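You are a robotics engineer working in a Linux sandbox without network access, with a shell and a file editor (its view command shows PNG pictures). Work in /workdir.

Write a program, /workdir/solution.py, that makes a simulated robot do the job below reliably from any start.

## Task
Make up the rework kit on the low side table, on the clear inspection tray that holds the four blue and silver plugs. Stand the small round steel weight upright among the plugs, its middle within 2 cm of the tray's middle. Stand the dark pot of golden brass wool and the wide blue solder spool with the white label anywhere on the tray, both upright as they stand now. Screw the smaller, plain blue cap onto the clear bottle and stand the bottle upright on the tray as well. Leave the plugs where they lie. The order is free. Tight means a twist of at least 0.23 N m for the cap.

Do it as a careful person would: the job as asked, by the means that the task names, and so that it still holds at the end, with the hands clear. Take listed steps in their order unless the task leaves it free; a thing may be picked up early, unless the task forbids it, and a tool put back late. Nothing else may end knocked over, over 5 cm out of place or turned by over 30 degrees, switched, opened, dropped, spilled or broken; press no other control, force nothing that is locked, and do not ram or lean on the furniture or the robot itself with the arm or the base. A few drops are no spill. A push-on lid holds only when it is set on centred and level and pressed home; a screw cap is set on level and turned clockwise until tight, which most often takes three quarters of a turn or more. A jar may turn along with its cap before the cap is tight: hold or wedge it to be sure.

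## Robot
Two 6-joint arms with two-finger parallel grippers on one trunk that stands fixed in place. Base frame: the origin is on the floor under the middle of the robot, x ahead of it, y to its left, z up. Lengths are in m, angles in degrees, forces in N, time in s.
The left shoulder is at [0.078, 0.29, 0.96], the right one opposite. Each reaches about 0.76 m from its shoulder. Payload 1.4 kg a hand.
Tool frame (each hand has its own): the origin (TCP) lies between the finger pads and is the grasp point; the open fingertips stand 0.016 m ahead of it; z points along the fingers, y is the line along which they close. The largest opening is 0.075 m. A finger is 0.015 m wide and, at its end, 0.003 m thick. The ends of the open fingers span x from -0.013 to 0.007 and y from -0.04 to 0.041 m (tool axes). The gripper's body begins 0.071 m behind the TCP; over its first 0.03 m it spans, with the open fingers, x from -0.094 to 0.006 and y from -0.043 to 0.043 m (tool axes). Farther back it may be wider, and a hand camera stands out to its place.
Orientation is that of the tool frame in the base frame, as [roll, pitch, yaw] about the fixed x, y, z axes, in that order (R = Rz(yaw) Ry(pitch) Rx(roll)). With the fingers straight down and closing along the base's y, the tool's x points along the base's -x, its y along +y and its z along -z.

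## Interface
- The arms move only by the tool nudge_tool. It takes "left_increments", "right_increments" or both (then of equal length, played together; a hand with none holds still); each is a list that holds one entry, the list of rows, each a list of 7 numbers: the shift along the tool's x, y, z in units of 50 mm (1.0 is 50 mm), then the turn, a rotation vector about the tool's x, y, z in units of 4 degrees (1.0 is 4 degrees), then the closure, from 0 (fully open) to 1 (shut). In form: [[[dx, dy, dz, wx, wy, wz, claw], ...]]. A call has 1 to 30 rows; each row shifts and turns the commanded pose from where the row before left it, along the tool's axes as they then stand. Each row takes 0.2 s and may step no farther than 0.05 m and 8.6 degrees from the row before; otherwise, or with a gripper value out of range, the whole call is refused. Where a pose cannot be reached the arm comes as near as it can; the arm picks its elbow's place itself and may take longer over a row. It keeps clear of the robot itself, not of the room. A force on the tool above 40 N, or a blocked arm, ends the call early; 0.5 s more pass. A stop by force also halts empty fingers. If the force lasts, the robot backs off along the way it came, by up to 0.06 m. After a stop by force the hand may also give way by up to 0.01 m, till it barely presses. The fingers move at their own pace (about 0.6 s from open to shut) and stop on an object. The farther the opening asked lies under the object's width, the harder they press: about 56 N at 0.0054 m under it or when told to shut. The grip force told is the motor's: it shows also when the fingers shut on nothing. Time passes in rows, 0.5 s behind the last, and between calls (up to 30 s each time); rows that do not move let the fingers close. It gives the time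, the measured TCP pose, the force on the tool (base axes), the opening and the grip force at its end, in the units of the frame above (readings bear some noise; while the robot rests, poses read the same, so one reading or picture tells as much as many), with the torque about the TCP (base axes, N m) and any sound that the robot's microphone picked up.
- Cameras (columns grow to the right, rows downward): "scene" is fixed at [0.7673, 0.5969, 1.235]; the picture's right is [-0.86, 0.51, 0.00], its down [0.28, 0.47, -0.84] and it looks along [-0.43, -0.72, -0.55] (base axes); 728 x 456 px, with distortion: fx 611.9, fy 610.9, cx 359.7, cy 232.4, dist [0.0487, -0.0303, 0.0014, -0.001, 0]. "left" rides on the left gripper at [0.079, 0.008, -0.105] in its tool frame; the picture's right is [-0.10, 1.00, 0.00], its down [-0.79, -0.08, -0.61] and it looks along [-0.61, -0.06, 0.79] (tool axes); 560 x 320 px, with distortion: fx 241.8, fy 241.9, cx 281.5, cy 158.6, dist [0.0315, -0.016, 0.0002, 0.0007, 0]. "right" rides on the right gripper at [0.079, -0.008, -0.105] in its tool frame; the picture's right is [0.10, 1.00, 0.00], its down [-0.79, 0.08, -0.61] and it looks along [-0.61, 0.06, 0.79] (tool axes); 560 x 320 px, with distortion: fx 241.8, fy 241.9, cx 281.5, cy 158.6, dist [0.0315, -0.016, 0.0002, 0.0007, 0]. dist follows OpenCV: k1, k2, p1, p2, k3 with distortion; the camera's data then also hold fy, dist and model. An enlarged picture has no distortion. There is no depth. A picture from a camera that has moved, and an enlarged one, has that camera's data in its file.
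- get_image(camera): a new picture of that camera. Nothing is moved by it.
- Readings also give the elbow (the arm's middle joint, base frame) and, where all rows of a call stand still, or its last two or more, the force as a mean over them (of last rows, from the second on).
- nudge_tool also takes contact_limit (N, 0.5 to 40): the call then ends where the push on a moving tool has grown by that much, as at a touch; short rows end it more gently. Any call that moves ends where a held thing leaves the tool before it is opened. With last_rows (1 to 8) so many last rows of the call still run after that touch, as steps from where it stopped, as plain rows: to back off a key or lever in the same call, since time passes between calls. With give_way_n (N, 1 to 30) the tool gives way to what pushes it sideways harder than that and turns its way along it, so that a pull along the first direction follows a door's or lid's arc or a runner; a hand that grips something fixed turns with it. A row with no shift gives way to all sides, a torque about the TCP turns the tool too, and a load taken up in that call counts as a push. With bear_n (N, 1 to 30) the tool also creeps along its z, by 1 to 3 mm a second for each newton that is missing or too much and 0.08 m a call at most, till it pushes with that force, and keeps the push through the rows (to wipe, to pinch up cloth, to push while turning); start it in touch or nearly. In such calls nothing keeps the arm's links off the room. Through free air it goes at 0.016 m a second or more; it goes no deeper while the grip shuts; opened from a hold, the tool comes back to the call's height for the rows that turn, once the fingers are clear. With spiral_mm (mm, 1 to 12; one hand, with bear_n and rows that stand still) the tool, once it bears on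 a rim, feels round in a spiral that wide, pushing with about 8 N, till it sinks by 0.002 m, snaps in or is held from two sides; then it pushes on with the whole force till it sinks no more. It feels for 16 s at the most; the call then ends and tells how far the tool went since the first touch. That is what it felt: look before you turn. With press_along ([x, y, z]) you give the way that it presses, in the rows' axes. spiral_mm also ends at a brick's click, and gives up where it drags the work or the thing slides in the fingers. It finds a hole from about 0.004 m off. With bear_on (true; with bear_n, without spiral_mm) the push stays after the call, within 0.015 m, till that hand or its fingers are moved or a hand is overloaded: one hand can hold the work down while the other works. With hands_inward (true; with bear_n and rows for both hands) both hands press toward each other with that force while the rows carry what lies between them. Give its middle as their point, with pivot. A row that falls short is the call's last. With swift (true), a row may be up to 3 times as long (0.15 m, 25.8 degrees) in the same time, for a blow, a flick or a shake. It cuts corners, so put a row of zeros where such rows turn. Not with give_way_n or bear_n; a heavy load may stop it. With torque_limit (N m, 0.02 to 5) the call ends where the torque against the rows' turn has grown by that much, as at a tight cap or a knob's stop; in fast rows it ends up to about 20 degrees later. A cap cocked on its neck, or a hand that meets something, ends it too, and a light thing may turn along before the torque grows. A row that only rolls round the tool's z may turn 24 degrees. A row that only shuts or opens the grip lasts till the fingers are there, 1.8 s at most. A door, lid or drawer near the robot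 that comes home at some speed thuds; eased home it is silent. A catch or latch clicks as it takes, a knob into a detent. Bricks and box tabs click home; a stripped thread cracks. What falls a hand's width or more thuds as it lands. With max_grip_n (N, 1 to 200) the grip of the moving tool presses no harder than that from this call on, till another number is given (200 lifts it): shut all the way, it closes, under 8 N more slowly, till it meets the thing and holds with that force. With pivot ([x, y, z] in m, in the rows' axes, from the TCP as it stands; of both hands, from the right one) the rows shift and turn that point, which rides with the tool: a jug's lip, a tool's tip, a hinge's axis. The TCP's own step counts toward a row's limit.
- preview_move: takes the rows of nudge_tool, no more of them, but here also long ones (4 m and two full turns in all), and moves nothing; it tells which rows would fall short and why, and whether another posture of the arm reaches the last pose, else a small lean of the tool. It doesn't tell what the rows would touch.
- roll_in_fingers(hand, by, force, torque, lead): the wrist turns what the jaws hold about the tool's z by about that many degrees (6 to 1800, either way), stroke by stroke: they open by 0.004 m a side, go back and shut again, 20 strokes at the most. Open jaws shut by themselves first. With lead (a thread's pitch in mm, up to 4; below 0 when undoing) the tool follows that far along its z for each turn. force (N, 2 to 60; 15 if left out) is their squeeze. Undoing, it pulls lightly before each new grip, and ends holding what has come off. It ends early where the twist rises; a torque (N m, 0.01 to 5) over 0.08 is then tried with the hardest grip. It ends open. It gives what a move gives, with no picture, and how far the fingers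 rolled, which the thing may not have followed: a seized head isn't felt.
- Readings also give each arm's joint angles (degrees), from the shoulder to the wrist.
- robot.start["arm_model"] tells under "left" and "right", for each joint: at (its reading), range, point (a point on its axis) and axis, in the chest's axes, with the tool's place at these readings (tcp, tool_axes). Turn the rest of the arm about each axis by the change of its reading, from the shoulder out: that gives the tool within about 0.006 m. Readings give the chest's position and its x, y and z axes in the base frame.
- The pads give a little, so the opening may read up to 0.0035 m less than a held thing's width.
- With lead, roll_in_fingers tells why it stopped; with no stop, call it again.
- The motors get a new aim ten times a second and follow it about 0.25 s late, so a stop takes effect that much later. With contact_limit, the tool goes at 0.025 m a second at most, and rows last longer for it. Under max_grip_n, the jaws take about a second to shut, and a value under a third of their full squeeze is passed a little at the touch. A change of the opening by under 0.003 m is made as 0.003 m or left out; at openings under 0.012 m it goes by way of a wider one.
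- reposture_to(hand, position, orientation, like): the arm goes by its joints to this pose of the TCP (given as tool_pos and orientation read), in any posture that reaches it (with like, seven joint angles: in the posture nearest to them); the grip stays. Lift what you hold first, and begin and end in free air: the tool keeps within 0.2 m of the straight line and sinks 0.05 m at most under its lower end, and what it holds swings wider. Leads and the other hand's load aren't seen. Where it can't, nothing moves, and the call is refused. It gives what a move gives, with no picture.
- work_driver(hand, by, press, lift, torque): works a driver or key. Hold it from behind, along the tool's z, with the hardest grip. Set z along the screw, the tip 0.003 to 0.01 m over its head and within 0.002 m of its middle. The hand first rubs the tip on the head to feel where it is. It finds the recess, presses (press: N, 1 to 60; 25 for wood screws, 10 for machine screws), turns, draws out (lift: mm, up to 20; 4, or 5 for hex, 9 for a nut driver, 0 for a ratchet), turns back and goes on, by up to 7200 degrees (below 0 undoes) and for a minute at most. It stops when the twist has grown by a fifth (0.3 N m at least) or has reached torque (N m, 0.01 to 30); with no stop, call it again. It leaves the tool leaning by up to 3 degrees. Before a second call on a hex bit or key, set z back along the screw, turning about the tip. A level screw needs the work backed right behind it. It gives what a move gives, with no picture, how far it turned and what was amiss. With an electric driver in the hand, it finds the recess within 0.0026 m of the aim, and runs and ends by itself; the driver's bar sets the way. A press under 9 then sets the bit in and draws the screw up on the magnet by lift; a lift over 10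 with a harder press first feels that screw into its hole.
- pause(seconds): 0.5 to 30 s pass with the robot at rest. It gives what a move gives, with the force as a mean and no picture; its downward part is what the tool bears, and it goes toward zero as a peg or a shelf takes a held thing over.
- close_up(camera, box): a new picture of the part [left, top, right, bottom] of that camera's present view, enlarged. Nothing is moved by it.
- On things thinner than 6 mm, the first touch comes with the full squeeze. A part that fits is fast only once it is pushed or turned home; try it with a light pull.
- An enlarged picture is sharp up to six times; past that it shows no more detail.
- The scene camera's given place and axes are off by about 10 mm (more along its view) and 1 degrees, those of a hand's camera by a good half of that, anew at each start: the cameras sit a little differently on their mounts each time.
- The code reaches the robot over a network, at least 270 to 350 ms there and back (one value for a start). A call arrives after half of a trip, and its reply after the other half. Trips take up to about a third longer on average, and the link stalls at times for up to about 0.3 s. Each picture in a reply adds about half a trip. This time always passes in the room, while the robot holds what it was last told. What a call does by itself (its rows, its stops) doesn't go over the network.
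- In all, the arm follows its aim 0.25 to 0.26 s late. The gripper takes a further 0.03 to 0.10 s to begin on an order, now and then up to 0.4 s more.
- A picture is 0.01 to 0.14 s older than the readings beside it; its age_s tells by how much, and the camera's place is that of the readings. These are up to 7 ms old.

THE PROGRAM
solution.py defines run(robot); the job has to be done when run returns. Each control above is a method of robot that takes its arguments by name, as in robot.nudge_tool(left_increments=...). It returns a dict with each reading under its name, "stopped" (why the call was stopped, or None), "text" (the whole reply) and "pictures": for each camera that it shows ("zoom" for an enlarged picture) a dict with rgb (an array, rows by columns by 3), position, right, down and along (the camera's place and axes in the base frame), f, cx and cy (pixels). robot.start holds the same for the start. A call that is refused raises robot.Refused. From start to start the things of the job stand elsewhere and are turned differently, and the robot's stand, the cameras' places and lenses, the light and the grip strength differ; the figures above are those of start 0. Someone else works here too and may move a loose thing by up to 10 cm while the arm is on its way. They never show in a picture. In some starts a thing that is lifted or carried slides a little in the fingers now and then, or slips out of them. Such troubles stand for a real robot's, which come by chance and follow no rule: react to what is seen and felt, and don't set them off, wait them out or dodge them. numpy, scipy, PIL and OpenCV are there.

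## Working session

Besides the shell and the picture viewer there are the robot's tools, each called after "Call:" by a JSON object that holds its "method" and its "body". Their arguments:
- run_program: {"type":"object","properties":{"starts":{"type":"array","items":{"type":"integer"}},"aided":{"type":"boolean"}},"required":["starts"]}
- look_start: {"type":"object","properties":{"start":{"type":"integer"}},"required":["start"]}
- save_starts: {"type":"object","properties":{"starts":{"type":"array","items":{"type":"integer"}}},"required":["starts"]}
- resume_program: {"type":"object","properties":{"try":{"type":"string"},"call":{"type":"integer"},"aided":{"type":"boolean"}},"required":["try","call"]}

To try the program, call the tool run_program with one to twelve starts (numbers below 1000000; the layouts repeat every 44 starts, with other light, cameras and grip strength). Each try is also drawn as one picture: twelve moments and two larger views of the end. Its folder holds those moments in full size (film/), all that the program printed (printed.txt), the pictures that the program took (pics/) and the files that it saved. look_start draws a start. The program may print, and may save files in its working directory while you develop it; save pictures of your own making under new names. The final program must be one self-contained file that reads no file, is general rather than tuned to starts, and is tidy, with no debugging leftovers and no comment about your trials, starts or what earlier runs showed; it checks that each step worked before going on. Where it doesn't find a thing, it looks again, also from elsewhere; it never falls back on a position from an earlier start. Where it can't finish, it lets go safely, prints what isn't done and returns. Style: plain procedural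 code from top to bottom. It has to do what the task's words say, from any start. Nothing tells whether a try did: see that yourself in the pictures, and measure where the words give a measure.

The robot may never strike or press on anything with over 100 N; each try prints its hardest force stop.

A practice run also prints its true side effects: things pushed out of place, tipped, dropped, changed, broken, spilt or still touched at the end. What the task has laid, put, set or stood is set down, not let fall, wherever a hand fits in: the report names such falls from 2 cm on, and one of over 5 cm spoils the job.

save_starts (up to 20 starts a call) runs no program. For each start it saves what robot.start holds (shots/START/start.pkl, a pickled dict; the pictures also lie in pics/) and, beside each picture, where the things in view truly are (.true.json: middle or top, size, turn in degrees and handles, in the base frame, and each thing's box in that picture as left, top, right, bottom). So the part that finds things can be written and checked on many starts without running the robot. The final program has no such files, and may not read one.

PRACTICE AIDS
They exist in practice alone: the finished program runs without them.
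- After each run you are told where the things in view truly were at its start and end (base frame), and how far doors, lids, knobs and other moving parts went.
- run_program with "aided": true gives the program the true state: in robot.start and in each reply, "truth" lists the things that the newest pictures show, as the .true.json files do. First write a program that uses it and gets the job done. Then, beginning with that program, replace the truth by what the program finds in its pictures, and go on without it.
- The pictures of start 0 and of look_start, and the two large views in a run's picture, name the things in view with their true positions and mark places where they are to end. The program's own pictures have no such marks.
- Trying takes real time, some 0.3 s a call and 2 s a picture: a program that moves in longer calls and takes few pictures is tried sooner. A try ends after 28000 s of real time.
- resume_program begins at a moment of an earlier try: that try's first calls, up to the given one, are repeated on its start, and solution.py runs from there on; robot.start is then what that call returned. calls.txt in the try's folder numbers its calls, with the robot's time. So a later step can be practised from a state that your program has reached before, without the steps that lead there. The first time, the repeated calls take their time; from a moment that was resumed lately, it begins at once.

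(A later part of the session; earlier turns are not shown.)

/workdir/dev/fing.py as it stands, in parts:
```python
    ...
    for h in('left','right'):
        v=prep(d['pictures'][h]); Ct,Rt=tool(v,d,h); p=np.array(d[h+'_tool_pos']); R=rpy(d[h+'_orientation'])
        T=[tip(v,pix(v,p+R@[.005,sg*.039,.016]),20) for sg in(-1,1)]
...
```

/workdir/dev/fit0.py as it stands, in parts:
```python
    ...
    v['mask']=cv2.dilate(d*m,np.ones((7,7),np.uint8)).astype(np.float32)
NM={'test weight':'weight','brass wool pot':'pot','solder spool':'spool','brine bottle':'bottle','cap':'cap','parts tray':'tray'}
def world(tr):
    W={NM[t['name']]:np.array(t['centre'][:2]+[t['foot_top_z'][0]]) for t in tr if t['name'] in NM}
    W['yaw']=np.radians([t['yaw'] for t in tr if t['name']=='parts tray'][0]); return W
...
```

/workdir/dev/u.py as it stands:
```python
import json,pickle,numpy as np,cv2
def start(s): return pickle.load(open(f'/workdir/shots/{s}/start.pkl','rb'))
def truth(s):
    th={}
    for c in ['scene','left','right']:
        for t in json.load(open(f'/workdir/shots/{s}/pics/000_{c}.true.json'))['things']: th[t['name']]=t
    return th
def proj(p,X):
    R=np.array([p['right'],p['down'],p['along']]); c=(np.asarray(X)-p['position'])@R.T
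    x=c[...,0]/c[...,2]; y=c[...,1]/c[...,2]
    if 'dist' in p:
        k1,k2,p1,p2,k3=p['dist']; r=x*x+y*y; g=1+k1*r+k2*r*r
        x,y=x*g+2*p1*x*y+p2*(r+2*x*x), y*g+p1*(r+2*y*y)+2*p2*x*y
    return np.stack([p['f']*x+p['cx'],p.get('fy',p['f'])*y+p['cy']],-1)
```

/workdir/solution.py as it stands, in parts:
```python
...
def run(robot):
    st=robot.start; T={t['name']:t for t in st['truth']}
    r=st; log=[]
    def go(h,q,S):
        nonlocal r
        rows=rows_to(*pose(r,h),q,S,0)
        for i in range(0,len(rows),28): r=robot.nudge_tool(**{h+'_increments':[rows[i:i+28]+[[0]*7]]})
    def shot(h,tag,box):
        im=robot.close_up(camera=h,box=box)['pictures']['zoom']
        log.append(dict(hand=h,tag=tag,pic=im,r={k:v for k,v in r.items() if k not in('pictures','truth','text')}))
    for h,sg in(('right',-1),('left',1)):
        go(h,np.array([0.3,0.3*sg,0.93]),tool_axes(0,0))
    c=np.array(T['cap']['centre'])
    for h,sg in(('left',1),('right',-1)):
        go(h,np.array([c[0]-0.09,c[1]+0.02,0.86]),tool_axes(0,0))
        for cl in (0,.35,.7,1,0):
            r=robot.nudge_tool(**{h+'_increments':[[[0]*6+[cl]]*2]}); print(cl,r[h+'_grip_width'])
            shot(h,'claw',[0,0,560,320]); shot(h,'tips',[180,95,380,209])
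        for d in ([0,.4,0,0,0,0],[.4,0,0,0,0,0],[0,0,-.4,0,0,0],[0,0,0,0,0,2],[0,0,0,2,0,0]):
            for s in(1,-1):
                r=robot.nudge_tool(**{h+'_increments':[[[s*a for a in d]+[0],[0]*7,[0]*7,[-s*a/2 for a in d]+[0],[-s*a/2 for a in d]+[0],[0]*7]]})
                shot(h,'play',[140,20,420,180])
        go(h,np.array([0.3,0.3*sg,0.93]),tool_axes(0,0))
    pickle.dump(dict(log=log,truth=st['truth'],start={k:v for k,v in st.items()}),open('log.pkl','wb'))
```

View /tmp/a.png

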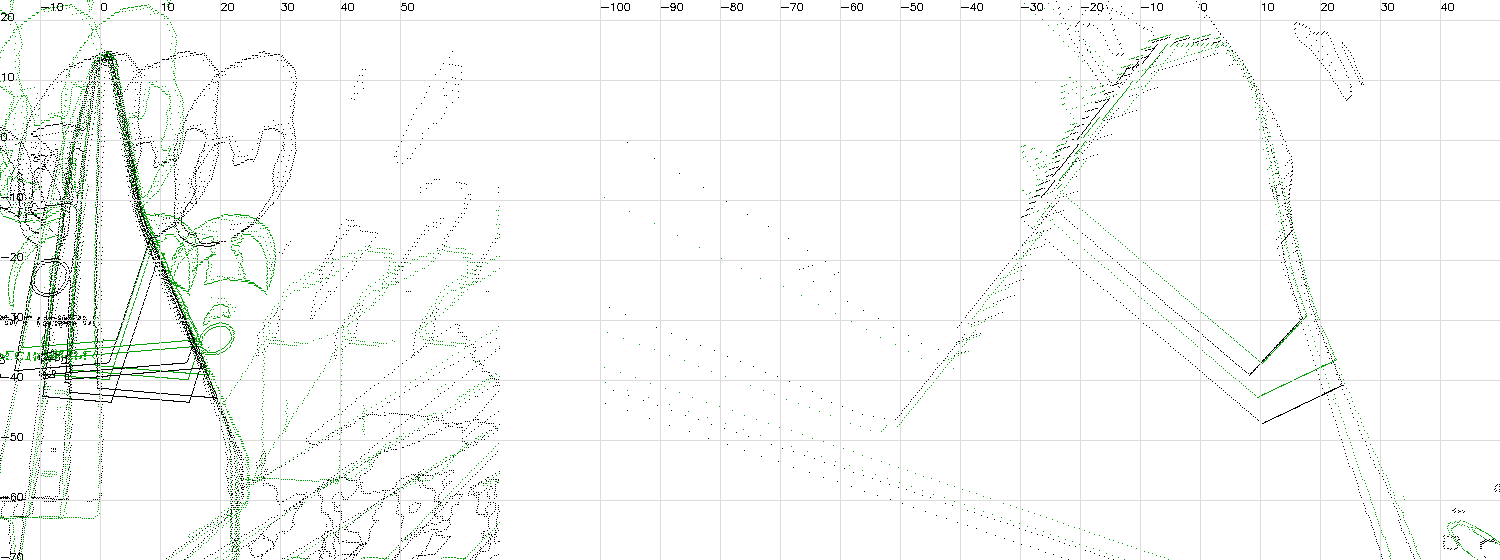

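```bash
mkdir -p /workdir/src; cd /workdir/src; cat > a_head.py <<'E'
"""Makes up the rework kit on the inspection tray."""
import itertools

import cv2
import numpy as np
from scipy.spatial.transform import Rotation

# ----------------------------------------------------------------------------------------------
# Dimensions (metres and degrees)
# ----------------------------------------------------------------------------------------------
UP = np.array([0.0, 0.0, 1.0])
HANDS = ("left", "right")
ARM_BASE = {"left": np.array([0.06, 0.3, 0.96]), "right": np.array([0.06, -0.3, 0.96])}
SHOULDER_OUT, UPPER_ARM, FOREARM, WRIST_LINK, ELBOW_BEND = 0.02, 0.264, 0.2522, 0.074, 13.75
WRIST_TO_TCP = np.array([0.0435, 0.0, 0.1666])
CAMERA_ON_TOOL = np.array([0.079, 0.0, -0.105])
FULL_OPENING = 0.075

TABLE_TOP = 0.66
TRAY_HALF = np.array([0.151, 0.106])
TRAY_FLOOR, TRAY_RIBS, TRAY_RIM, PLUG_TOP = 0.004, 0.013, 0.016, 0.024
PLUG_PLACES = [(a * 0.04, b * 0.055) for a in (-1, 1) for b in (-1, 1)]

# Each round thing is a stack of drums: radius, bottom, top.
DRUMS = {
    "cap": [(0.0235, 0.0, 0.026)],
    "spool": [(0.0338, 0.037, 0.04), (0.0338, 0.0, 0.003), (0.029, 0.003, 0.037)],
    "pot": [(0.0275, 0.0, 0.025), (0.02, 0.025, 0.036)],
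    "weight": [(0.0158, 0.0, 0.027), (0.0096, 0.036, 0.043), (0.005, 0.027, 0.036)],
    "bottle": [(0.035, 0.0, 0.09), (0.018, 0.113, 0.136), (0.029, 0.09, 0.113)],
    "capped bottle": [(0.035, 0.0, 0.09), (0.0235, 0.113, 0.139), (0.029, 0.09, 0.113)],
}
THINGS = list(DRUMS) + ["tray"]

# Picture planes, and the drums whose outline shows in them: drum, plane, contrast (0: either way).
GREY, BLUE, GOLD = 0, 1, 2
OUTLINES = {
    "cap": [(0, BLUE, 1)],
    "spool": [(0, BLUE, 1), (1, BLUE, 1)],
    "pot": [(0, GREY, -1)],
    "weight": [(0, GREY, 0), (1, GREY, 0)],
    "bottle": [(0, GREY, 0)],
    "capped bottle": [(1, BLUE, 1)],
}

# All that the program knows: the robot, its last readings, the estimate and its covariance, ...
job = {}


# ----------------------------------------------------------------------------------------------
# Geometry of the arms
# ----------------------------------------------------------------------------------------------
def turn(vector):
    return Rotation.from_rotvec(vector).as_matrix()


def turn_vector(matrix):
    return Rotation.from_matrix(matrix).as_rotvec()


def level(angle):
    """The level unit vector(s) at this angle (radians) from the x axis."""
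    return np.stack([np.cos(angle), np.sin(angle), np.zeros_like(angle, dtype=float)], -1)


def unit(vector):
    return vector / (np.linalg.norm(vector, axis=-1, keepdims=True) + 1e-12)


def tool_axes(heading, tilt):
    """Fingers leaning from straight down toward the heading, closing along a level line."""
    ahead, lean = level(np.radians(heading)), np.radians(tilt)
    z = ahead * np.sin(lean) - UP * np.cos(lean)
    y = np.cross(UP, ahead)
    return np.column_stack([np.cross(y, z), y, z])


def posture(hand, position, axes):
    """Inverse kinematics for one pose or many: joint angles, joint places and joint axes."""
    wrist = position - axes @ WRIST_TO_TCP
    base = ARM_BASE[hand] + 0 * wrist
    swing = np.arctan2((wrist - base)[..., 1], (wrist - base)[..., 0])
    out, across, z = level(swing), level(swing + np.pi / 2), axes[..., 2] + 0 * wrist
    side = (z * across).sum(-1)
    link = unit(z - side[..., None] * across)
    shoulder, fourth = base + SHOULDER_OUT * out, wrist - WRIST_LINK * link
    far, high = ((fourth - shoulder) * out).sum(-1), (fourth - shoulder)[..., 2]
    cosine = (far ** 2 + high ** 2 - UPPER_ARM ** 2 - FOREARM ** 2) / (2 * UPPER_ARM * FOREARM)
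    bend = np.arccos(np.clip(cosine, -1, 1))
    lift = np.arctan2(far, high) - np.arctan2(FOREARM * np.sin(bend), UPPER_ARM + FOREARM * np.cos(bend))
    elbow = shoulder + UPPER_ARM * (np.sin(lift)[..., None] * out + np.cos(lift)[..., None] * UP)
    pitch = np.arctan2((link * out).sum(-1), link[..., 2]) % (2 * np.pi)
    fifth = np.cross(across, link)
    roll = np.arctan2((axes[..., 0] * np.cross(z, fifth)).sum(-1), (axes[..., 0] * fifth).sum(-1))
    bend = bend + np.radians(ELBOW_BEND)
    angles = np.degrees(np.stack([swing, lift, bend, pitch - lift - bend, np.arcsin(side), roll], -1))
    places = np.stack([base, shoulder, elbow, fourth, wrist, wrist], -2)
    directions = np.stack([UP + 0 * wrist, across, across, across, fifth, z], -2)
    return angles, places, directions, UPPER_ARM + FOREARM - np.hypot(far, high)


def read_pose(hand):
    """The tool's pose as the motors tell it."""
    reading = job["reading"]
    axes = Rotation.from_euler("xyz", reading[hand + "_orientation"], degrees=True).as_matrix()
    return np.array(reading[hand + "_tool_pos"], float), axes


# ----------------------------------------------------------------------------------------------
# The estimate: errors of the arms and cameras, and the poses of the things, with one covariance
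# ----------------------------------------------------------------------------------------------
SPREADS = {"scene": [0.012] * 3 + [0.02] * 3}
for _hand in HANDS:
    SPREADS[_hand + " joints"] = np.radians([1.0, 2.0, 2.0, 3.0, 3.0, 4.0])
    SPREADS[_hand + " play"] = np.radians([0.15, 0.12, 0.15, 0.25, 0.25, 0.25])
    SPREADS[_hand + " sag"] = np.radians([1.0, 1.0, 1.0])
    SPREADS[_hand + " mount"] = [0.005] * 3 + [0.009] * 3
for _name in THINGS:
    SPREADS[_name] = [0.03, 0.03, 0.0003, 0.002, 0.002, 0.1 if _name == "tray" else 0.002]
_ends = np.cumsum([len(spread) for spread in SPREADS.values()])
SLOT = {key: slice(end - len(SPREADS[key]), end) for key, end in zip(SPREADS, _ends)}
STATE_SIZE = _ends[-1]
USUAL_SAG = np.radians([0.7, 0.5, 2.0])


def reset_estimate():
    job["state"] = np.zeros(STATE_SIZE)
    job["cover"] = np.diag(np.concatenate(list(SPREADS.values())) ** 2)
    for hand in HANDS:
        job["state"][SLOT[hand + " sag"]] = USUAL_SAG


def loosen(key, spread):
    """Forgets how this part of the estimate hangs on the others, and gives it a new spread."""
    job["cover"][SLOT[key], :] = 0
    job["cover"][:, SLOT[key]] = 0
    job["cover"][SLOT[key], SLOT[key]] = np.diag(np.square(spread))


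def put(name, position, axes=np.eye(3), spread=None):
    """Enters a thing into the estimate at this pose of its foot."""
    job["state"][SLOT[name]] = np.r_[position, turn_vector(axes)]
    loosen(name, SPREADS[name] if spread is None else spread)
    job["known"].add(name)


def place_of(name):
    return job["state"][SLOT[name]][:3].copy()


def axes_of(name):
    return turn(job["state"][SLOT[name]][3:])


def arm_error(hand, position, axes):
    """The rigid motion (turn, shift) from a read pose to the true one, and its derivatives."""
    state = job["state"]
    _, places, directions, _ = posture(hand, position, axes)
    hand_mass, arm_mass = position - axes @ [0.04, 0, 0.15], (places[2] + places[3]) / 2
    load = np.array([(1.2 * (hand_mass - places[j]) + 1.5 * (j < 3) * (arm_mass - places[j]))
                     @ np.cross(directions[j], UP) for j in (1, 2, 3)])
    errors = state[SLOT[hand + " joints"]] + state[SLOT[hand + " play"]]
    errors[1:4] += state[SLOT[hand + " sag"]] * load
    spin, shift, twists = np.eye(3), np.zeros(3), np.zeros((6, 6))
    for j in range(6):
        place, direction = spin @ places[j] + shift, spin @ directions[j]
        twists[:, j] = np.r_[np.cross(place, direction), direction]
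        step = turn(direction * errors[j])
        spin, shift = step @ spin, step @ (shift - place) + place
    slopes = np.zeros((6, STATE_SIZE))
    slopes[:, SLOT[hand + " joints"]] = slopes[:, SLOT[hand + " play"]] = twists
    slopes[:, SLOT[hand + " sag"]] = twists[:, 1:4] * load
    return spin, shift, slopes


def true_pose(hand):
    position, axes = read_pose(hand)
    spin, shift, _ = arm_error(hand, position, axes)
    return spin @ position + shift, spin @ axes


def motor_pose(hand, position, axes):
    """The pose that the motors have to read for the tool to be truly at this one."""
    read = position, axes
    for _ in range(4):
        spin, shift, _ = arm_error(hand, *read)
        read = spin.T @ (position - shift), spin.T @ axes
    return read


def camera_pose(view):
    """A view's true place and axes, and the derivatives of its twist by the estimate."""
    state, camera = job["state"], view["camera"]
    if camera == "scene":
        key, frame = "scene", np.eye(3)
        spin, shift, slopes = np.eye(3), np.zeros(3), np.zeros((6, STATE_SIZE))
    else:
        key, frame = camera + " mount", view["tool"][1]
        spin, shift, slopes = arm_error(camera, *view["tool"])
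    error = state[SLOT[key]]
    eye = spin @ (view["place"] + frame @ error[:3]) + shift
    axes = spin @ turn(frame @ error[3:]) @ view["axes"]
    frame = spin @ frame
    slopes[:, SLOT[key]] = np.block([[frame, np.cross(eye, frame.T).T], [np.zeros((3, 3)), frame]])
    return eye, axes, slopes
E
cat > b_vision.py <<'E'


# ----------------------------------------------------------------------------------------------
# Pictures, and the outlines that the things are expected to show in them
# ----------------------------------------------------------------------------------------------
def make_view(camera, picture):
    """An undistorted picture with its planes and with the camera's pose as read."""
    rgb, f = picture["rgb"], picture["f"]
    covered = np.zeros(rgb.shape[:2], np.uint8)
    if "dist" in picture:
        lens = np.array([[f, 0, picture["cx"]], [0, picture["fy"], picture["cy"]], [0, 0, 1]])
        square = np.array([[f, 0, picture["cx"]], [0, f, picture["cy"]], [0, 0, 1]])
        maps = cv2.initUndistortRectifyMap(lens, np.array(picture["dist"], float), None, square,
                                           rgb.shape[1::-1], cv2.CV_32FC1)
        rgb = cv2.remap(rgb, *maps, cv2.INTER_LINEAR, borderMode=cv2.BORDER_REPLICATE)
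        covered = cv2.remap(covered, *maps, cv2.INTER_NEAREST, borderValue=1)
    smooth = cv2.GaussianBlur(rgb.astype(np.float32), (0, 0), 0.7)
    smooth *= 170 / max(np.percentile(smooth.mean(2), 90), 60)
    red, green, blue = cv2.split(smooth)
    planes = cv2.merge([(red + green + blue) / 3, np.maximum(blue - np.maximum(red, green), 0),
                        np.maximum(np.minimum(red, 1.3 * green) - 1.3 * blue, 0)])
    u, _, vt = np.linalg.svd(np.array([picture["right"], picture["down"], picture["along"]]).T)
    view = {"camera": camera, "colour": smooth, "planes": planes, "covered": covered, "fields": {},
            "f": f, "centre": np.array([picture["cx"], picture["cy"]]),
            "place": np.array(picture["position"], float), "axes": u @ vt}
    if camera != "scene":
        view["tool"], view["opening"] = read_pose(camera), job["reading"][camera + "_grip_width"]
    return view


def project(view, points, pose=None):
    """Pixels and depths of points in a view."""
    eye, axes = (pose or camera_pose(view))[:2]
    local = (points - eye) @ axes
    return view["f"] * local[..., :2] / np.maximum(local[..., 2:], 0.01) + view["centre"], local[..., 2]


def sample(image, pixels, outside=0.0):
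    """Bilinear samples of an image at an array of pixels."""
    flat = np.ascontiguousarray(pixels, np.float32).reshape(-1, 2)
    padded = np.zeros((len(flat) // 1024 * 1024 + 1024, 2), np.float32)
    padded[:len(flat)] = flat
    values = cv2.remap(image, padded.reshape(-1, 1024, 2), None, cv2.INTER_LINEAR, borderValue=(outside,) * 4)
    return values.reshape(len(padded), -1)[:len(flat)].reshape(pixels.shape[:-1] + image.shape[2:])


def stroke(points, tangents, outward, plane, contrast, width=0.0):
    """Rows of an outline. With a width it is a light or dark line, without one a step."""
    count = np.ones((len(points), 1))
    return np.hstack([points, tangents * count, outward * count, count * [plane, contrast, width]])


def straight(start, end, count, outward, plane, contrast, width=0.0):
    start, end = np.array(start, float), np.array(end, float)
    points = start + np.outer((np.arange(count) + 0.5) / count, end - start)
    return stroke(points, unit(end - start), np.array(outward, float), plane, contrast, width)


def ring(radius, height, count, plane, contrast, width=0.0):
    angles = np.arange(count) * 2 * np.pi / count
    return stroke(radius * level(angles) + height * UP, level(angles + np.pi / 2), level(angles),
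                  plane, contrast, width)


def flanks(lower, upper, count, eye, plane, contrast):
    """The two side lines of a cone between two (radius, height) circles, seen from the eye."""
    slope = (upper[0] - lower[0]) / (upper[1] - lower[1])
    cosine = (lower[0] + slope * (eye[2] - lower[1])) / (np.hypot(eye[0], eye[1]) + 1e-9)
    sides = [level(np.arctan2(eye[1], eye[0]) + s * np.arccos(cosine)) for s in (-1, 1) if abs(cosine) < 1]
    return [straight(lower[0] * n + lower[1] * UP, upper[0] * n + upper[1] * UP, count, n, plane, contrast)
            for n in sides]


def drum_outline(drum, eye, plane, contrast, ends=(0, 1)):
    radius, heights = drum[0], drum[1:]
    count = int(radius * 1500) + 12
    parts = []
    for end in ends:
        rows, facing = ring(radius, heights[end], count, plane, contrast), 2 * end - 1
        wall_shows = ((eye - rows[:, :3]) * rows[:, 6:9]).sum(1) > 0
        rows[:, 8] = facing
        parts.append(rows[wall_shows != ((eye[2] - heights[end]) * facing > 0)])
    steep = np.hypot(eye[0], eye[1]) / np.linalg.norm(eye)
    count = int((heights[1] - heights[0]) * steep * count / (2 * np.pi * radius))
    return parts + (flanks((radius, heights[0]), (radius, heights[1]), count, eye, plane, contrast) if count else [])


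def tray_outline():
    a, b = TRAY_HALF - 0.0025
    parts = [straight((-a, 0, TRAY_RIBS), (a, 0, TRAY_RIBS), 18, (0, 1, 0), GREY, 1, 0.004),
             straight((0, -b, TRAY_RIBS), (0, b, TRAY_RIBS), 12, (1, 0, 0), GREY, 1, 0.004)]
    for s in (-1, 1):
        parts.append(straight((-a, s * b, TRAY_RIM), (a, s * b, TRAY_RIM), 18, (0, s, 0), GREY, 1, 0.005))
        parts.append(straight((s * a, -b, TRAY_RIM), (s * a, b, TRAY_RIM), 12, (s, 0, 0), GREY, 1, 0.005))
    for x, y in PLUG_PLACES:
        parts.append(straight((x, y - 0.013, PLUG_TOP), (x, y + 0.013, PLUG_TOP), 5, (1, 0, 0), BLUE, 1, 0.007))
        parts += [straight((x - 0.002, y + s * 0.0152, PLUG_TOP), (x + 0.002, y + s * 0.0152, PLUG_TOP), 1,
                           (0, s, 0), BLUE, 1) for s in (-1, 1)]
    return np.vstack(parts)


def finger_outline(opening):
    parts = []
    for s in (-1, 1):
        y = s * opening / 2
        parts += [straight((0.006, y + s * 0.0027, 0.012), (0.006, y + s * 0.0064, -0.01), 10, (0, s, 0), GREY, -1),
                  straight((0.006, y + s * 0.008, -0.015), (0.006, y + s * 0.0202, -0.045), 10, (0, s, 0), GREY, -1),
                  straight((0.0045, y + s * 0.0007, 0.0157), (0.0045, y + s * 0.0017, 0.0157), 3, (0, 0, 1), GREY, -1),
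                  straight((-0.0155, y, 0.006), (-0.036, y, -0.0245), 10, (0, -s, 0), GREY, -1)]
    return np.vstack(parts)


def behind_drum(points, eye, drum, margin):
    """Which points the drum hides from the eye; all in the drum's own frame."""
    ray = eye - points
    a, b = (ray[:, :2] ** 2).sum(1) + 1e-12, (points[:, :2] * ray[:, :2]).sum(1)
    square = b * b - a * ((points[:, :2] ** 2).sum(1) - (drum[0] + margin) ** 2)
    root = np.sqrt(np.maximum(square, 0))
    ends = (np.array(drum[1:])[:, None] - points[:, 2]) / np.where(ray[:, 2] == 0, 1e-9, ray[:, 2])
    enters = np.maximum.reduce([(-b - root) / a, ends.min(0), 0 * a + 1e-3])
    return (square > 0) & (enters < np.minimum.reduce([(root - b) / a, ends.max(0), 0 * a + 1]))


def opaque_drums(name):
    return {"bottle": [], "tray": [], "capped bottle": DRUMS["capped bottle"][1:2]}.get(name, DRUMS.get(name))


def outline(name, eye, position, axes):
    """The outline rows of a thing at this pose, as far as it doesn't hide them itself."""
    near = (eye - position) @ axes
    parts = [tray_outline()] if name == "tray" else []
    for index, plane, contrast in OUTLINES.get(name, []):
        drum = DRUMS[name][index]
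        rows = np.vstack(drum_outline(drum, near, plane, contrast, (0,) if name == "bottle" else (0, 1)))
        for other in opaque_drums(name):
            if other != drum:
                rows = rows[~behind_drum(rows[:, :3], near, other, -0.0003)]
        parts.append(rows)
    if name == "pot":
        rows = ring(0.0232, 0.0255, 24, GOLD, 1)
        parts.append(rows[~behind_drum(rows[:, :3], near, DRUMS[name][1], 0.0)])
    if name == "bottle":
        parts += [ring(0.0169, 0.136, 48, GREY, -1, 0.0022)]
        parts += flanks((0.018, 0.115), (0.018, 0.134), 4, near, GREY, 0)
        parts += flanks((0.032, 0.099), (0.02, 0.111), 4, near, GREY, 0)
    rows = np.vstack(parts)
    rows[:, :9] = (rows[:, :9].reshape(-1, 3) @ axes.T).reshape(-1, 9)
    rows[:, :3] += position
    return rows


def unhidden(points, eye, name):
    """Which points of one thing the other things leave in sight."""
    free = np.ones(len(points), bool)
    for other in job["known"] - {name}:
        position, axes = place_of(other), axes_of(other)
        for drum in opaque_drums(other):
            free &= ~behind_drum((points - position) @ axes, (eye - position) @ axes, drum, 0.002)
    return free


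def in_picture(view, rows, pose):
    """Pixels, outward normals and pixels per metre across the outline, for outline rows."""
    pixels, depth = project(view, rows[:, :3], pose)
    along = project(view, rows[:, :3] + 1e-4 * rows[:, 3:6], pose)[0] - pixels
    normals = unit(along[:, ::-1] * [1, -1])
    across = ((project(view, rows[:, :3] + 1e-4 * rows[:, 6:9], pose)[0] - pixels) * normals).sum(1) / 1e-4
    return pixels, normals * np.where(across < 0, -1, 1)[:, None], abs(across), depth


def is_covered(view, pixels):
    return sample(view["covered"], pixels, 1) > 0


def cover_robot(view):
    """Marks the parts of the picture that the robot itself fills."""
    pose = camera_pose(view)
    covered = view["covered"]
    covered[:3], covered[-3:], covered[:, :3], covered[:, -3:] = 1, 1, 1, 1
    for hand in HANDS:
        position, axes = true_pose(hand)
        if hand == view["camera"]:
            slack = 0.0015 + 2 * np.sqrt(job["cover"].diagonal()[SLOT[hand + " mount"]][:3].max())
            y = view["opening"] / 2
            blocks = [[(x, s * (y + out), z) for x, out, z in FINGER_CORNERS] for s in (-1, 1)]
            blocks.append(list(itertools.product((-0.094, 0.007), (-0.06, 0.06), (-0.05, -0.08))))
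            for corners in blocks:
                hull = cv2.convexHull(project(view, position + np.array(corners) @ axes.T, pose)[0].astype(np.int32))
                cv2.fillConvexPoly(covered, hull, 1)
                cv2.polylines(covered, [hull], True, 1, int(2 * slack * view["f"] / 0.13) + 1)
        else:
            centres, radii = arm_spheres(hand, position[None], axes[None], FULL_OPENING)
            pixels, depths = project(view, centres[0], pose)
            for pixel, depth, radius in zip(pixels, depths, radii):
                if depth > 0.05:
                    cv2.circle(covered, pixel.astype(int).tolist(), int(view["f"] * (radius + 0.008) / depth), 1, -1)


# ----------------------------------------------------------------------------------------------
# Finding things by their outlines, and refining the estimate from their edges
# ----------------------------------------------------------------------------------------------
def edge_fields(view, blur):
    """Edge directions, widened by the blur: signed for each plane, then unsigned for grey."""
    blur = 2 ** (round(2 * np.log2(max(blur, 1.0))) / 2)
    if blur not in view["fields"]:
        planes = cv2.GaussianBlur(view["planes"], (0, 0), blur / 3)
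        gx, gy = (cv2.Sobel(planes, cv2.CV_32F, a, 1 - a) * (view["covered"] == 0)[..., None] / 8 for a in (1, 0))
        soft = [cv2.GaussianBlur(g, (0, 0), blur) for g in (gx, gy, gx * gx + gy * gy, gx * gx - gy * gy, 2 * gx * gy)]
        floor = np.float32([7, 7, 7]) / blur
        size = np.sqrt(soft[0] ** 2 + soft[1] ** 2 + floor ** 2)
        fields = [cv2.merge([-soft[0][..., k] / size[..., k], -soft[1][..., k] / size[..., k]]) for k in range(3)]
        size = soft[2][..., GREY] + (2.5 / np.sqrt(blur)) ** 2
        view["fields"][blur] = fields + [cv2.merge([soft[3][..., GREY] / size, soft[4][..., GREY] / size])]
    return view["fields"][blur]


def agreement(view, rows, pixels, normals, blur):
    """How well the picture's edges run along outline rows put at these pixels (sets by rows)."""
    fields, result = edge_fields(view, blur), np.zeros(pixels.shape[:2], np.float32)
    unsigned = (rows[:, 10] == 0) | (rows[:, 11] > 0)
    doubled = np.column_stack([normals[:, 0] ** 2 - normals[:, 1] ** 2, 2 * normals[:, 0] * normals[:, 1]])
    wanted = np.where(unsigned[:, None], doubled, normals * rows[:, 10:11]).astype(np.float32)
    kinds = np.where(unsigned, 3, rows[:, 9])
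    for kind, field in enumerate(fields):
        chosen = kinds == kind
        if chosen.any():
            result[:, chosen] = (sample(field, pixels[:, chosen]) * wanted[chosen]).sum(2)
    return result


def match(view, name, positions, axes=np.eye(3), step=0.0025):
    """Score and share in sight of a thing at each of these neighbouring positions."""
    pose, middle = camera_pose(view), positions.mean(0)
    rows = outline(name, pose[0], middle, axes)
    free = unhidden(rows[:, :3], pose[0], name)
    _, normals, _, depth = in_picture(view, rows, pose)
    if depth.min() < 0.04:
        return np.zeros(len(positions)), np.zeros(len(positions))
    pixels = project(view, rows[None, :, :3] + (positions - middle)[:, None], pose)[0]
    shows = ~is_covered(view, pixels) & free
    total = (agreement(view, rows, pixels, normals, 0.6 * step * view["f"] / depth.mean()) * shows).sum(1)
    return total / np.maximum(shows.sum(1), 0.6 * len(rows)), shows.mean(1)


def grid(centre, reach, step):
    ticks = np.arange(-reach, reach + 1e-9, step)
    return centre + np.array([(x, y, 0) for x in ticks for y in ticks])


def search(views, name, centre, reach, step=0.003):
    """The best place for a round thing within reach of a centre, by all views, and its score."""
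    best = (-1.0, centre)
    tiles = int(np.ceil(reach / 0.03))
    for middle in grid(centre, reach * (1 - 1 / tiles), 2 * reach / tiles):
        positions = grid(middle, reach / tiles, step)
        positions = positions[has_room(name, positions)]
        if len(positions):
            scores, shares = np.array([match(view, name, positions, step=step) for view in views]).transpose(1, 0, 2)
            weights = np.minimum(shares / 0.6, 1)
            scores = scores.sum(0) / np.maximum(weights.sum(0), 1)
            best = max(best, (scores.max(), positions[scores.argmax()]), key=lambda found: found[0])
    return best


def has_room(name, positions):
    """Which positions don't put a thing inside another, or half on the tray."""
    radius, free = DRUMS[name][0][0], np.ones(len(positions), bool)
    for other in job["known"] - {name} - set(job["held"].values()):
        offsets = (positions - place_of(other)) @ axes_of(other)
        if other != "tray":
            free &= np.hypot(offsets[:, 0], offsets[:, 1]) > radius + DRUMS[other][0][0] - 0.008
        elif positions[0, 2] < TABLE_TOP + TRAY_FLOOR / 2:
            free &= (abs(offsets[:, :2]) - TRAY_HALF).max(1) > radius - 0.015
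    return free


def predict(view, names):
    """Outline rows in sight, their pixels, normals, scales and derivatives, and whose they are."""
    pose = eye, axes, twists = camera_pose(view)
    parts = []
    for index, name in enumerate(names):
        if name == "fingers":
            spin, shift, _ = arm_error(view["camera"], *view["tool"])
            rows, frame = finger_outline(view["opening"]), spin @ view["tool"][1]
            rows[:, :9] = (rows[:, :9].reshape(-1, 3) @ frame.T).reshape(-1, 9)
            rows[:, :3] += spin @ view["tool"][0] + shift
        else:
            rows = outline(name, eye, place_of(name), axes_of(name))
        rows = rows[unhidden(rows[:, :3], eye, name) & ((rows[:, :3] - eye) @ axes[:, 2] > 0.04)]
        points = rows[:, :3]
        motion = -(twists[:3] + np.cross(twists[3:].T, points[:, None]).transpose(0, 2, 1))
        if name == "fingers" or name == job["held"].get(view["camera"]):
            own = SLOT[view["camera"] + " mount"]
            motion[:, :, :own.start] = motion[:, :, own.stop:] = 0
        if name != "fingers":
            spins = np.cross(np.eye(3), (points - place_of(name))[:, None]).transpose(0, 2, 1)
            motion[:, :, SLOT[name]] = np.concatenate([np.eye(3) + 0 * spins, spins], 2)
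        local, motion = (points - eye) @ axes, axes.T @ motion
        slopes = (motion[:, :2] - (local[:, :2] / local[:, 2:])[..., None] * motion[:, 2:]) * view["f"]
        parts.append((rows, *in_picture(view, rows, pose), slopes / local[:, 2, None, None], np.full(len(rows), index)))
    return [np.concatenate(column) for column in zip(*parts)]


def align(view, names, rounds=5):
    """Moves the estimate, within its covariance, to where the outlines best meet the picture."""
    start, root = job["state"].copy(), np.linalg.cholesky(job["cover"])
    random, best = np.random.default_rng(0), np.zeros(STATE_SIZE)
    for narrowing in 0.45 ** np.arange(rounds):
        rows, pixels, normals, _, _, slopes, owner = predict(view, names)
        if not len(rows):
            break
        shifts = slopes.reshape(-1, STATE_SIZE) @ root
        _, sizes, ways = np.linalg.svd(shifts / np.sqrt(len(rows)), full_matrices=False)
        if sizes[0] * narrowing < 0.7:
            break
        ways = ways[:10]
        draws = 1.3 * narrowing * random.standard_normal((4000 if sizes[0] * narrowing > 5 else 800, len(ways))) @ ways
        draws[0] = 0
        moved = pixels + (draws @ shifts.T).reshape(len(draws), -1, 2)
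        fits = agreement(view, rows, moved, normals, min(sizes[0] * narrowing / 4, 4))
        if "fingers" not in names:
            fits *= ~is_covered(view, moved)
        scores = (fits * np.where(rows[:, 9] == GREY, 0.5, 1.0)).sum(1) - 0.7 * ((best + draws) ** 2).sum(1)
        best = best + draws[scores.argmax()]
        job["state"] = start + root @ best


def edge_offsets(view, rows, pixels, normals, scale, reach):
    """How far outward of each outline row the picture's edge lies, and whether there is one."""
    ticks = np.arange(-reach - 0.5, reach + 0.6, 0.5)
    is_line = rows[:, 11:] > 0
    gap = np.where(is_line, rows[:, 11:] * scale[:, None] / 2 + 1.2, 1.0)
    each = np.arange(len(rows))
    inner, middle, outer = (sample(view["planes"], pixels[:, None] + (ticks + k * gap)[..., None] * normals[:, None])
                            [each, :, rows[:, 9].astype(int)] for k in (-1, 0, 1))
    response = np.where(is_line, middle - (inner + outer) / 2, inner - outer)
    response = np.where(rows[:, 10:11] == 0, abs(response), response * rows[:, 10:11])
    peak = np.argmax((response * np.exp(-0.5 * (ticks / reach) ** 2))[:, 1:-1], 1) + 1
    before, top, after = (response[each, peak + k] for k in (-1, 0, 1))
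    offsets = ticks[peak] + 0.25 * np.clip((before - after) / np.minimum(before - 2 * top + after, -1e-6), -3, 3)
    return offsets, top > 5


def refine(view, names, start):
    """One update of the estimate and its covariance from the edges of the named things."""
    prior = np.linalg.inv(job["cover"])
    extra = 3 * len(names)
    for share in (1.0, 0.7, 0.5, 0.35, 0.25):
        rows, pixels, normals, scale, depth, slopes, owner = predict(view, names)
        if not len(rows):
            return
        per_mm = view["f"] / np.median(depth) / 1000
        reach = max(share * max(4 * per_mm, 4), 2)
        offsets, usable = edge_offsets(view, rows, pixels, normals, scale, reach)
        is_finger = np.array(names)[owner] == "fingers"
        usable &= is_finger | ~is_covered(view, pixels)
        # Each thing's outline may also lie a little wide or to one side in this one picture.
        bias = np.zeros((len(rows), len(names), 3))
        bias[np.arange(len(rows)), owner] = np.column_stack([rows[:, 11] == 0, normals])
        bias *= (0.25 + 0.0002 * view["f"] / depth)[:, None, None]
        design = np.hstack([(slopes * normals[..., None]).sum(1), bias.reshape(len(rows), -1)])
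        noise = (0.6 + 0.0004 * view["f"] / depth) * np.where((rows[:, 10] == 0) | (rows[:, 11] > 0.003), 2.5, 1)
        known = np.block([[prior, np.zeros((STATE_SIZE, extra))], [np.zeros((extra, STATE_SIZE)), np.eye(extra)]])
        pull, step = known @ np.r_[start - job["state"], np.zeros(extra)], np.zeros(STATE_SIZE + extra)
        for slack in reach * np.array([1.0, 0.6, 0.4, 0.3]):
            misfit = (offsets - design @ step) / np.maximum(slack, noise)
            weighted = design.T * (usable / (1 + misfit ** 2) ** 2 / noise ** 2)
            step = np.linalg.solve(weighted @ design + known, weighted @ offsets + pull)
        job["state"] = job["state"] + step[:STATE_SIZE]
    cover = np.linalg.inv(weighted @ design + known)[:STATE_SIZE, :STATE_SIZE]
    job["cover"] = (cover + cover.T) / 2
E
cat > c_body.py <<'E'


# ----------------------------------------------------------------------------------------------
# Clearances
# ----------------------------------------------------------------------------------------------
# Corners of a finger: x, y outward of its pad, z.
FINGER_CORNERS = [(0.005, 0.0, 0.016), (-0.008, 0.0, 0.016), (-0.014, 0.0, 0.009), (0.005, 0.003, 0.016),
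                  (0.006, 0.0, -0.06), (0.006, 0.024, -0.055), (-0.06, 0.0, -0.06), (-0.06, 0.02, -0.06)]


def hand_spheres(opening):
    """Rows of x, y, z and radius that fill the hand, in the tool's frame."""
    rows = []
    for s in (-1, 1):
        for z, back, thick in ((0.014, -0.008, 0.003), (0.005, -0.015, 0.004), (-0.005, -0.022, 0.006),
                               (-0.016, -0.029, 0.009), (-0.03, -0.038, 0.014), (-0.048, -0.05, 0.022)):
            r = thick / 2
            rows += [(x, s * (opening / 2 + r), z, r) for x in np.linspace(back + r, 0.006 - r, 4)]
        rows += [(x, s * (opening / 2 + 0.012), -0.062, 0.012) for x in (-0.005, -0.03, -0.055, -0.082)]
    rows += [(x, y, -0.08, 0.012) for x in (-0.082, -0.056, -0.03, -0.005) for y in (-0.032, 0.0, 0.032)]
    rows += [(-0.0435, 0.0, z, 0.033) for z in (-0.11, -0.14, -0.17)]
    rows += [(x, 0.0, -0.114, 0.008) for x in (0.0, 0.02, 0.04, 0.06)]
    rows += [(0.086, y, -0.114, 0.017) for y in (-0.008, 0.008)]
    return np.array(rows)


def arm_spheres(hand, positions, axes, opening):
    """Centres (poses by spheres) and radii of spheres that fill an arm and its hand."""
    _, places, directions, _ = posture(hand, positions, axes)
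    shoulder, elbow, fourth, wrist = (places[:, j] for j in (1, 2, 3, 4))
    crook = elbow + 0.045 * np.cross(unit(fourth - elbow), directions[:, 2])
    links = [(shoulder + t * (elbow - shoulder), 0.04) for t in (0.25, 0.5, 0.75, 1.0)]
    links += [(crook + t * (fourth - crook), 0.04) for t in np.linspace(0, 1, 6)]
    links += [((fourth + wrist) / 2, 0.04), (wrist - 0.055 * directions[:, 4], 0.036),
              ((fourth + wrist) / 2 - 0.04 * directions[:, 4], 0.036)]
    rows = hand_spheres(opening)
    centres = positions[:, None] + rows[:, :3] @ axes.transpose(0, 2, 1)
    return (np.concatenate([centres, np.stack([centre for centre, _ in links], 1)], 1),
            np.r_[rows[:, 3], [radius for _, radius in links]])
E
cd ../dev; cat > load.py <<'E'
import glob,types,sys,pickle,json,numpy as np,cv2,time
np.set_printoptions(linewidth=200,suppress=True,precision=2)
src=''.join(open(f).read() for f in sorted(glob.glob('/workdir/src/[a-y]_*.py')))
open('/tmp/all.py','w').write(src)
exec(compile(src,'/tmp/all.py','exec'))
from u import start,truth
NM={'test weight':'weight','brass wool pot':'pot','solder spool':'spool','brine bottle':'bottle','cap':'cap','parts tray':'tray'}
def tw(tr):
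    tr=tr.values() if isinstance(tr,dict) else tr
    return {NM[t['name']]:(np.array(t['centre'][:2]+[t['foot_top_z'][0]]),t['yaw']) for t in tr if t['name'] in NM}
def fresh(reading):
    job.clear(); job.update(reading=reading,known=set(),held={}); reset_estimate()
def draw(view,names,k=1):
    im=np.clip(view['colour'],0,255).astype(np.uint8); im[view['covered']>0]//=2; im[view['covered']>0,0]+=30
    im=cv2.resize(im,None,fx=k,fy=k,interpolation=cv2.INTER_CUBIC)
    if not names: return im
    rows,pixels,normals,scale,depth,slopes,owner=predict(view,names)
    if not len(rows): return im
    off,ok=edge_offsets(view,rows,pixels,normals,scale,2)
    for q,o,g in zip(pixels,off,ok): cv2.circle(im,np.round((q+.5)*k-.5).astype(int).tolist(),1,(0,255,0) if abs(o)<1.2 and g else (255,0,0),-1)
    return im
def sheet(ims,cols,path='/tmp/a.png',k=1):
    h=max(i.shape[0] for i in ims); w=max(i.shape[1] for i in ims); W=np.zeros((h*((len(ims)+cols-1)//cols),w*cols,3),np.uint8)
    for j,i in enumerate(ims): W[j//cols*h:j//cols*h+i.shape[0],j%cols*w:j%cols*w+i.shape[1]]=i
    cv2.imwrite(path,cv2.resize(W,None,fx=k,fy=k,interpolation=cv2.INTER_AREA)[:,:,::-1])
E
cat > t1.py <<'E'
from load import *
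# global search in the scene picture with the tray given
for s in range(0,44,1):
    d=start(s); T=tw(truth(s)); fresh(d); v=make_view('scene',d['pictures']['scene']); cover_robot(v)
    put('tray',T['tray'][0],turn(UP*np.radians(T['tray'][1]))); t=time.time(); out=[]
    for n in ['spool','cap','pot','bottle','weight']:
        sc,p=search([v],n,np.array([.5,-.02,TABLE_TOP]),.3,.004); e=np.linalg.norm(p-T[n][0])
        out.append('%s %.2f %3.0f%s'%(n,sc,e*1e3,'!!' if e>.06 else '  '))
        if e<.06: put(n,p)
    print(s,*out,'%.1fs'%(time.time()-t))
E
python3 t1.py
```

```text
0 spool 0.87  37   cap 0.89  40   pot 0.96  36   bottle 0.39  39   weight 0.48  39   1.1s
1 spool 0.83  19   cap 0.88  17   pot 0.94  16   bottle 0.54  16   weight 0.57  18   0.9s
2 spool 0.87  15   cap 0.89  17   pot 0.96  20   bottle 0.59  17   weight 0.54  21   1.0s
3 spool 0.90  15   cap 0.89  15   pot 0.94  14   bottle 0.83  12   weight 0.59  11   1.1s
4 spool 0.69  42   cap 0.85  42   pot 0.92  48   bottle 0.53  34   weight 0.44 344!! 1.0s
5 spool 0.91   6   cap 0.93   6   pot 0.94   9   bottle 0.87   5   weight 0.53  10   1.0s
6 spool 0.85  15   cap 0.88  18   pot 0.94  17   bottle 0.35  14   weight 0.42  23   1.0s
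7 spool 0.83  13   cap 0.92  15   pot 0.95  13   bottle 0.63  17   weight 0.58  10   1.0s
8 spool 0.89   2   cap 0.90   3   pot 0.94   3   bottle 0.62 474!! weight 0.48   4   0.9s
9 spool 0.85  14   cap 0.63  11   pot 0.87  16   bottle 0.66  11   weight 0.51  14   1.0s
10 spool 0.82  14   cap 0.89  11   pot 0.95   9   bottle 0.55 243!! weight 0.56  13   1.0s
11 spool 0.89   8   cap 0.93   9   pot 0.84   9   bottle 0.81   6   weight 0.56   7   1.0s
12 spool 0.82  17   cap 0.84  16   pot 0.91  19   bottle 0.62  14   weight 0.52  13   0.9s
13 spool 0.83  21   cap 0.63  30   pot 0.93  25   bottle 0.37  17   weight 0.50  26   1.0s
14 spool 0.88  11   cap 0.90  12   pot 0.96  14   bottle 0.40  10   weight 0.52  12   1.0s
15 spool 0.80  29   cap 0.75  28   pot 0.89  29   bottle 0.62  28   weight 0.52  33   0.9s
16 spool 0.83   4   cap 0.77   5   pot 0.92   3   bottle 0.61   2   weight 0.43   4   1.0s
17 spool 0.90   9   cap 0.91  10   pot 0.94  13   bottle 0.43  19   weight 0.55  12   1.0s
18 spool 0.72  27   cap 0.89  25   pot 0.88  29   bottle 0.80  20   weight 0.57  32   1.0s
19 spool 0.81  37   cap 0.93  34   pot 0.95  27   bottle 0.51  43   weight 0.54  27   1.0s
20 spool 0.87  11   cap 0.90  11   pot 0.92  18   bottle 0.73   9   weight 0.61  14   0.9s
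21 spool 0.70  19   cap 0.91  17   pot 0.95  12   bottle 0.50  16   weight 0.54  12   0.9s
22 spool 0.82  33   cap 0.88  34   pot 0.93  32   bottle 0.55  32   weight 0.60  31   0.9s
23 spool 0.92  20   cap 0.93  19   pot 0.96  22   bottle 0.77  16   weight 0.49  22   1.0s
24 spool 0.76  20   cap 0.81  20   pot 0.80  18   bottle 0.45  20   weight 0.55  22   0.9s
25 spool 0.84  19   cap 0.82  19   pot 0.89  21   bottle 0.53  16   weight 0.43 401!! 0.9s
26 spool 0.89  15   cap 0.90  15   pot 0.95  17   bottle 0.63  14   weight 0.54  18   1.0s
27 spool 0.86   6   cap 0.91   8   pot 0.93  11   bottle 0.50  10   weight 0.49   8   1.0s
28 spool 0.84  13   cap 0.91  12   pot 0.89  14   bottle 0.73   8   weight 0.54  12   1.0s
29 spool 0.86  16   cap 0.91  20   pot 0.93  17   bottle 0.40  22   weight 0.55  14   1.0s
30 spool 0.89  16   cap 0.89  18   pot 0.96  14   bottle 0.45  15   weight 0.50  15   0.9s
31 spool 0.89  23   cap 0.90  30   pot 0.91  25   bottle 0.60  30   weight 0.52  20   0.9s
32 spool 0.88  38   cap 0.84  39   pot 0.93  40   bottle 0.52 362!! weight 0.54 246!! 0.9s
33 spool 0.88   8   cap 0.90   7   pot 0.93   7   bottle 0.43   9   weight 0.43   9   1.0s
34 spool 0.88  36   cap 0.91  40   pot 0.96  35   bottle 0.60  40   weight 0.51  36   1.0s
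35 spool 0.83  17   cap 0.92  21   pot 0.94  18   bottle 0.80  16   weight 0.60  22   1.0s
36 spool 0.89  24   cap 0.91  25   pot 0.96  23   bottle 0.45  29   weight 0.45  27   1.0s
37 spool 0.88  26   cap 0.89  26   pot 0.92  30   bottle 0.69  25   weight 0.50  34   1.0s
38 spool 0.60  19   cap 0.66  28   pot 0.90  17   bottle 0.34 178!! weight 0.37 356!! 1.0s
39 spool 0.91  12   cap 0.92  11   pot 0.97  10   bottle 0.59  15   weight 0.58  12   1.0s
40 spool 0.89   5   cap 0.91   6   pot 0.84   7   bottle 0.66 430!! weight 0.54   2   1.1s
41 spool 0.87  14   cap 0.79  16   pot 0.88  20   bottle 0.71  15   weight 0.58 358!! 1.0s
42 spool 0.84  35   cap 0.91  34   pot 0.93  31   bottle 0.48  35   weight 0.54  24   1.0s
43 spool 0.88  16   cap 0.89  20   pot 0.93  19   bottle 0.52  17   weight 0.44  19   0.9s
```

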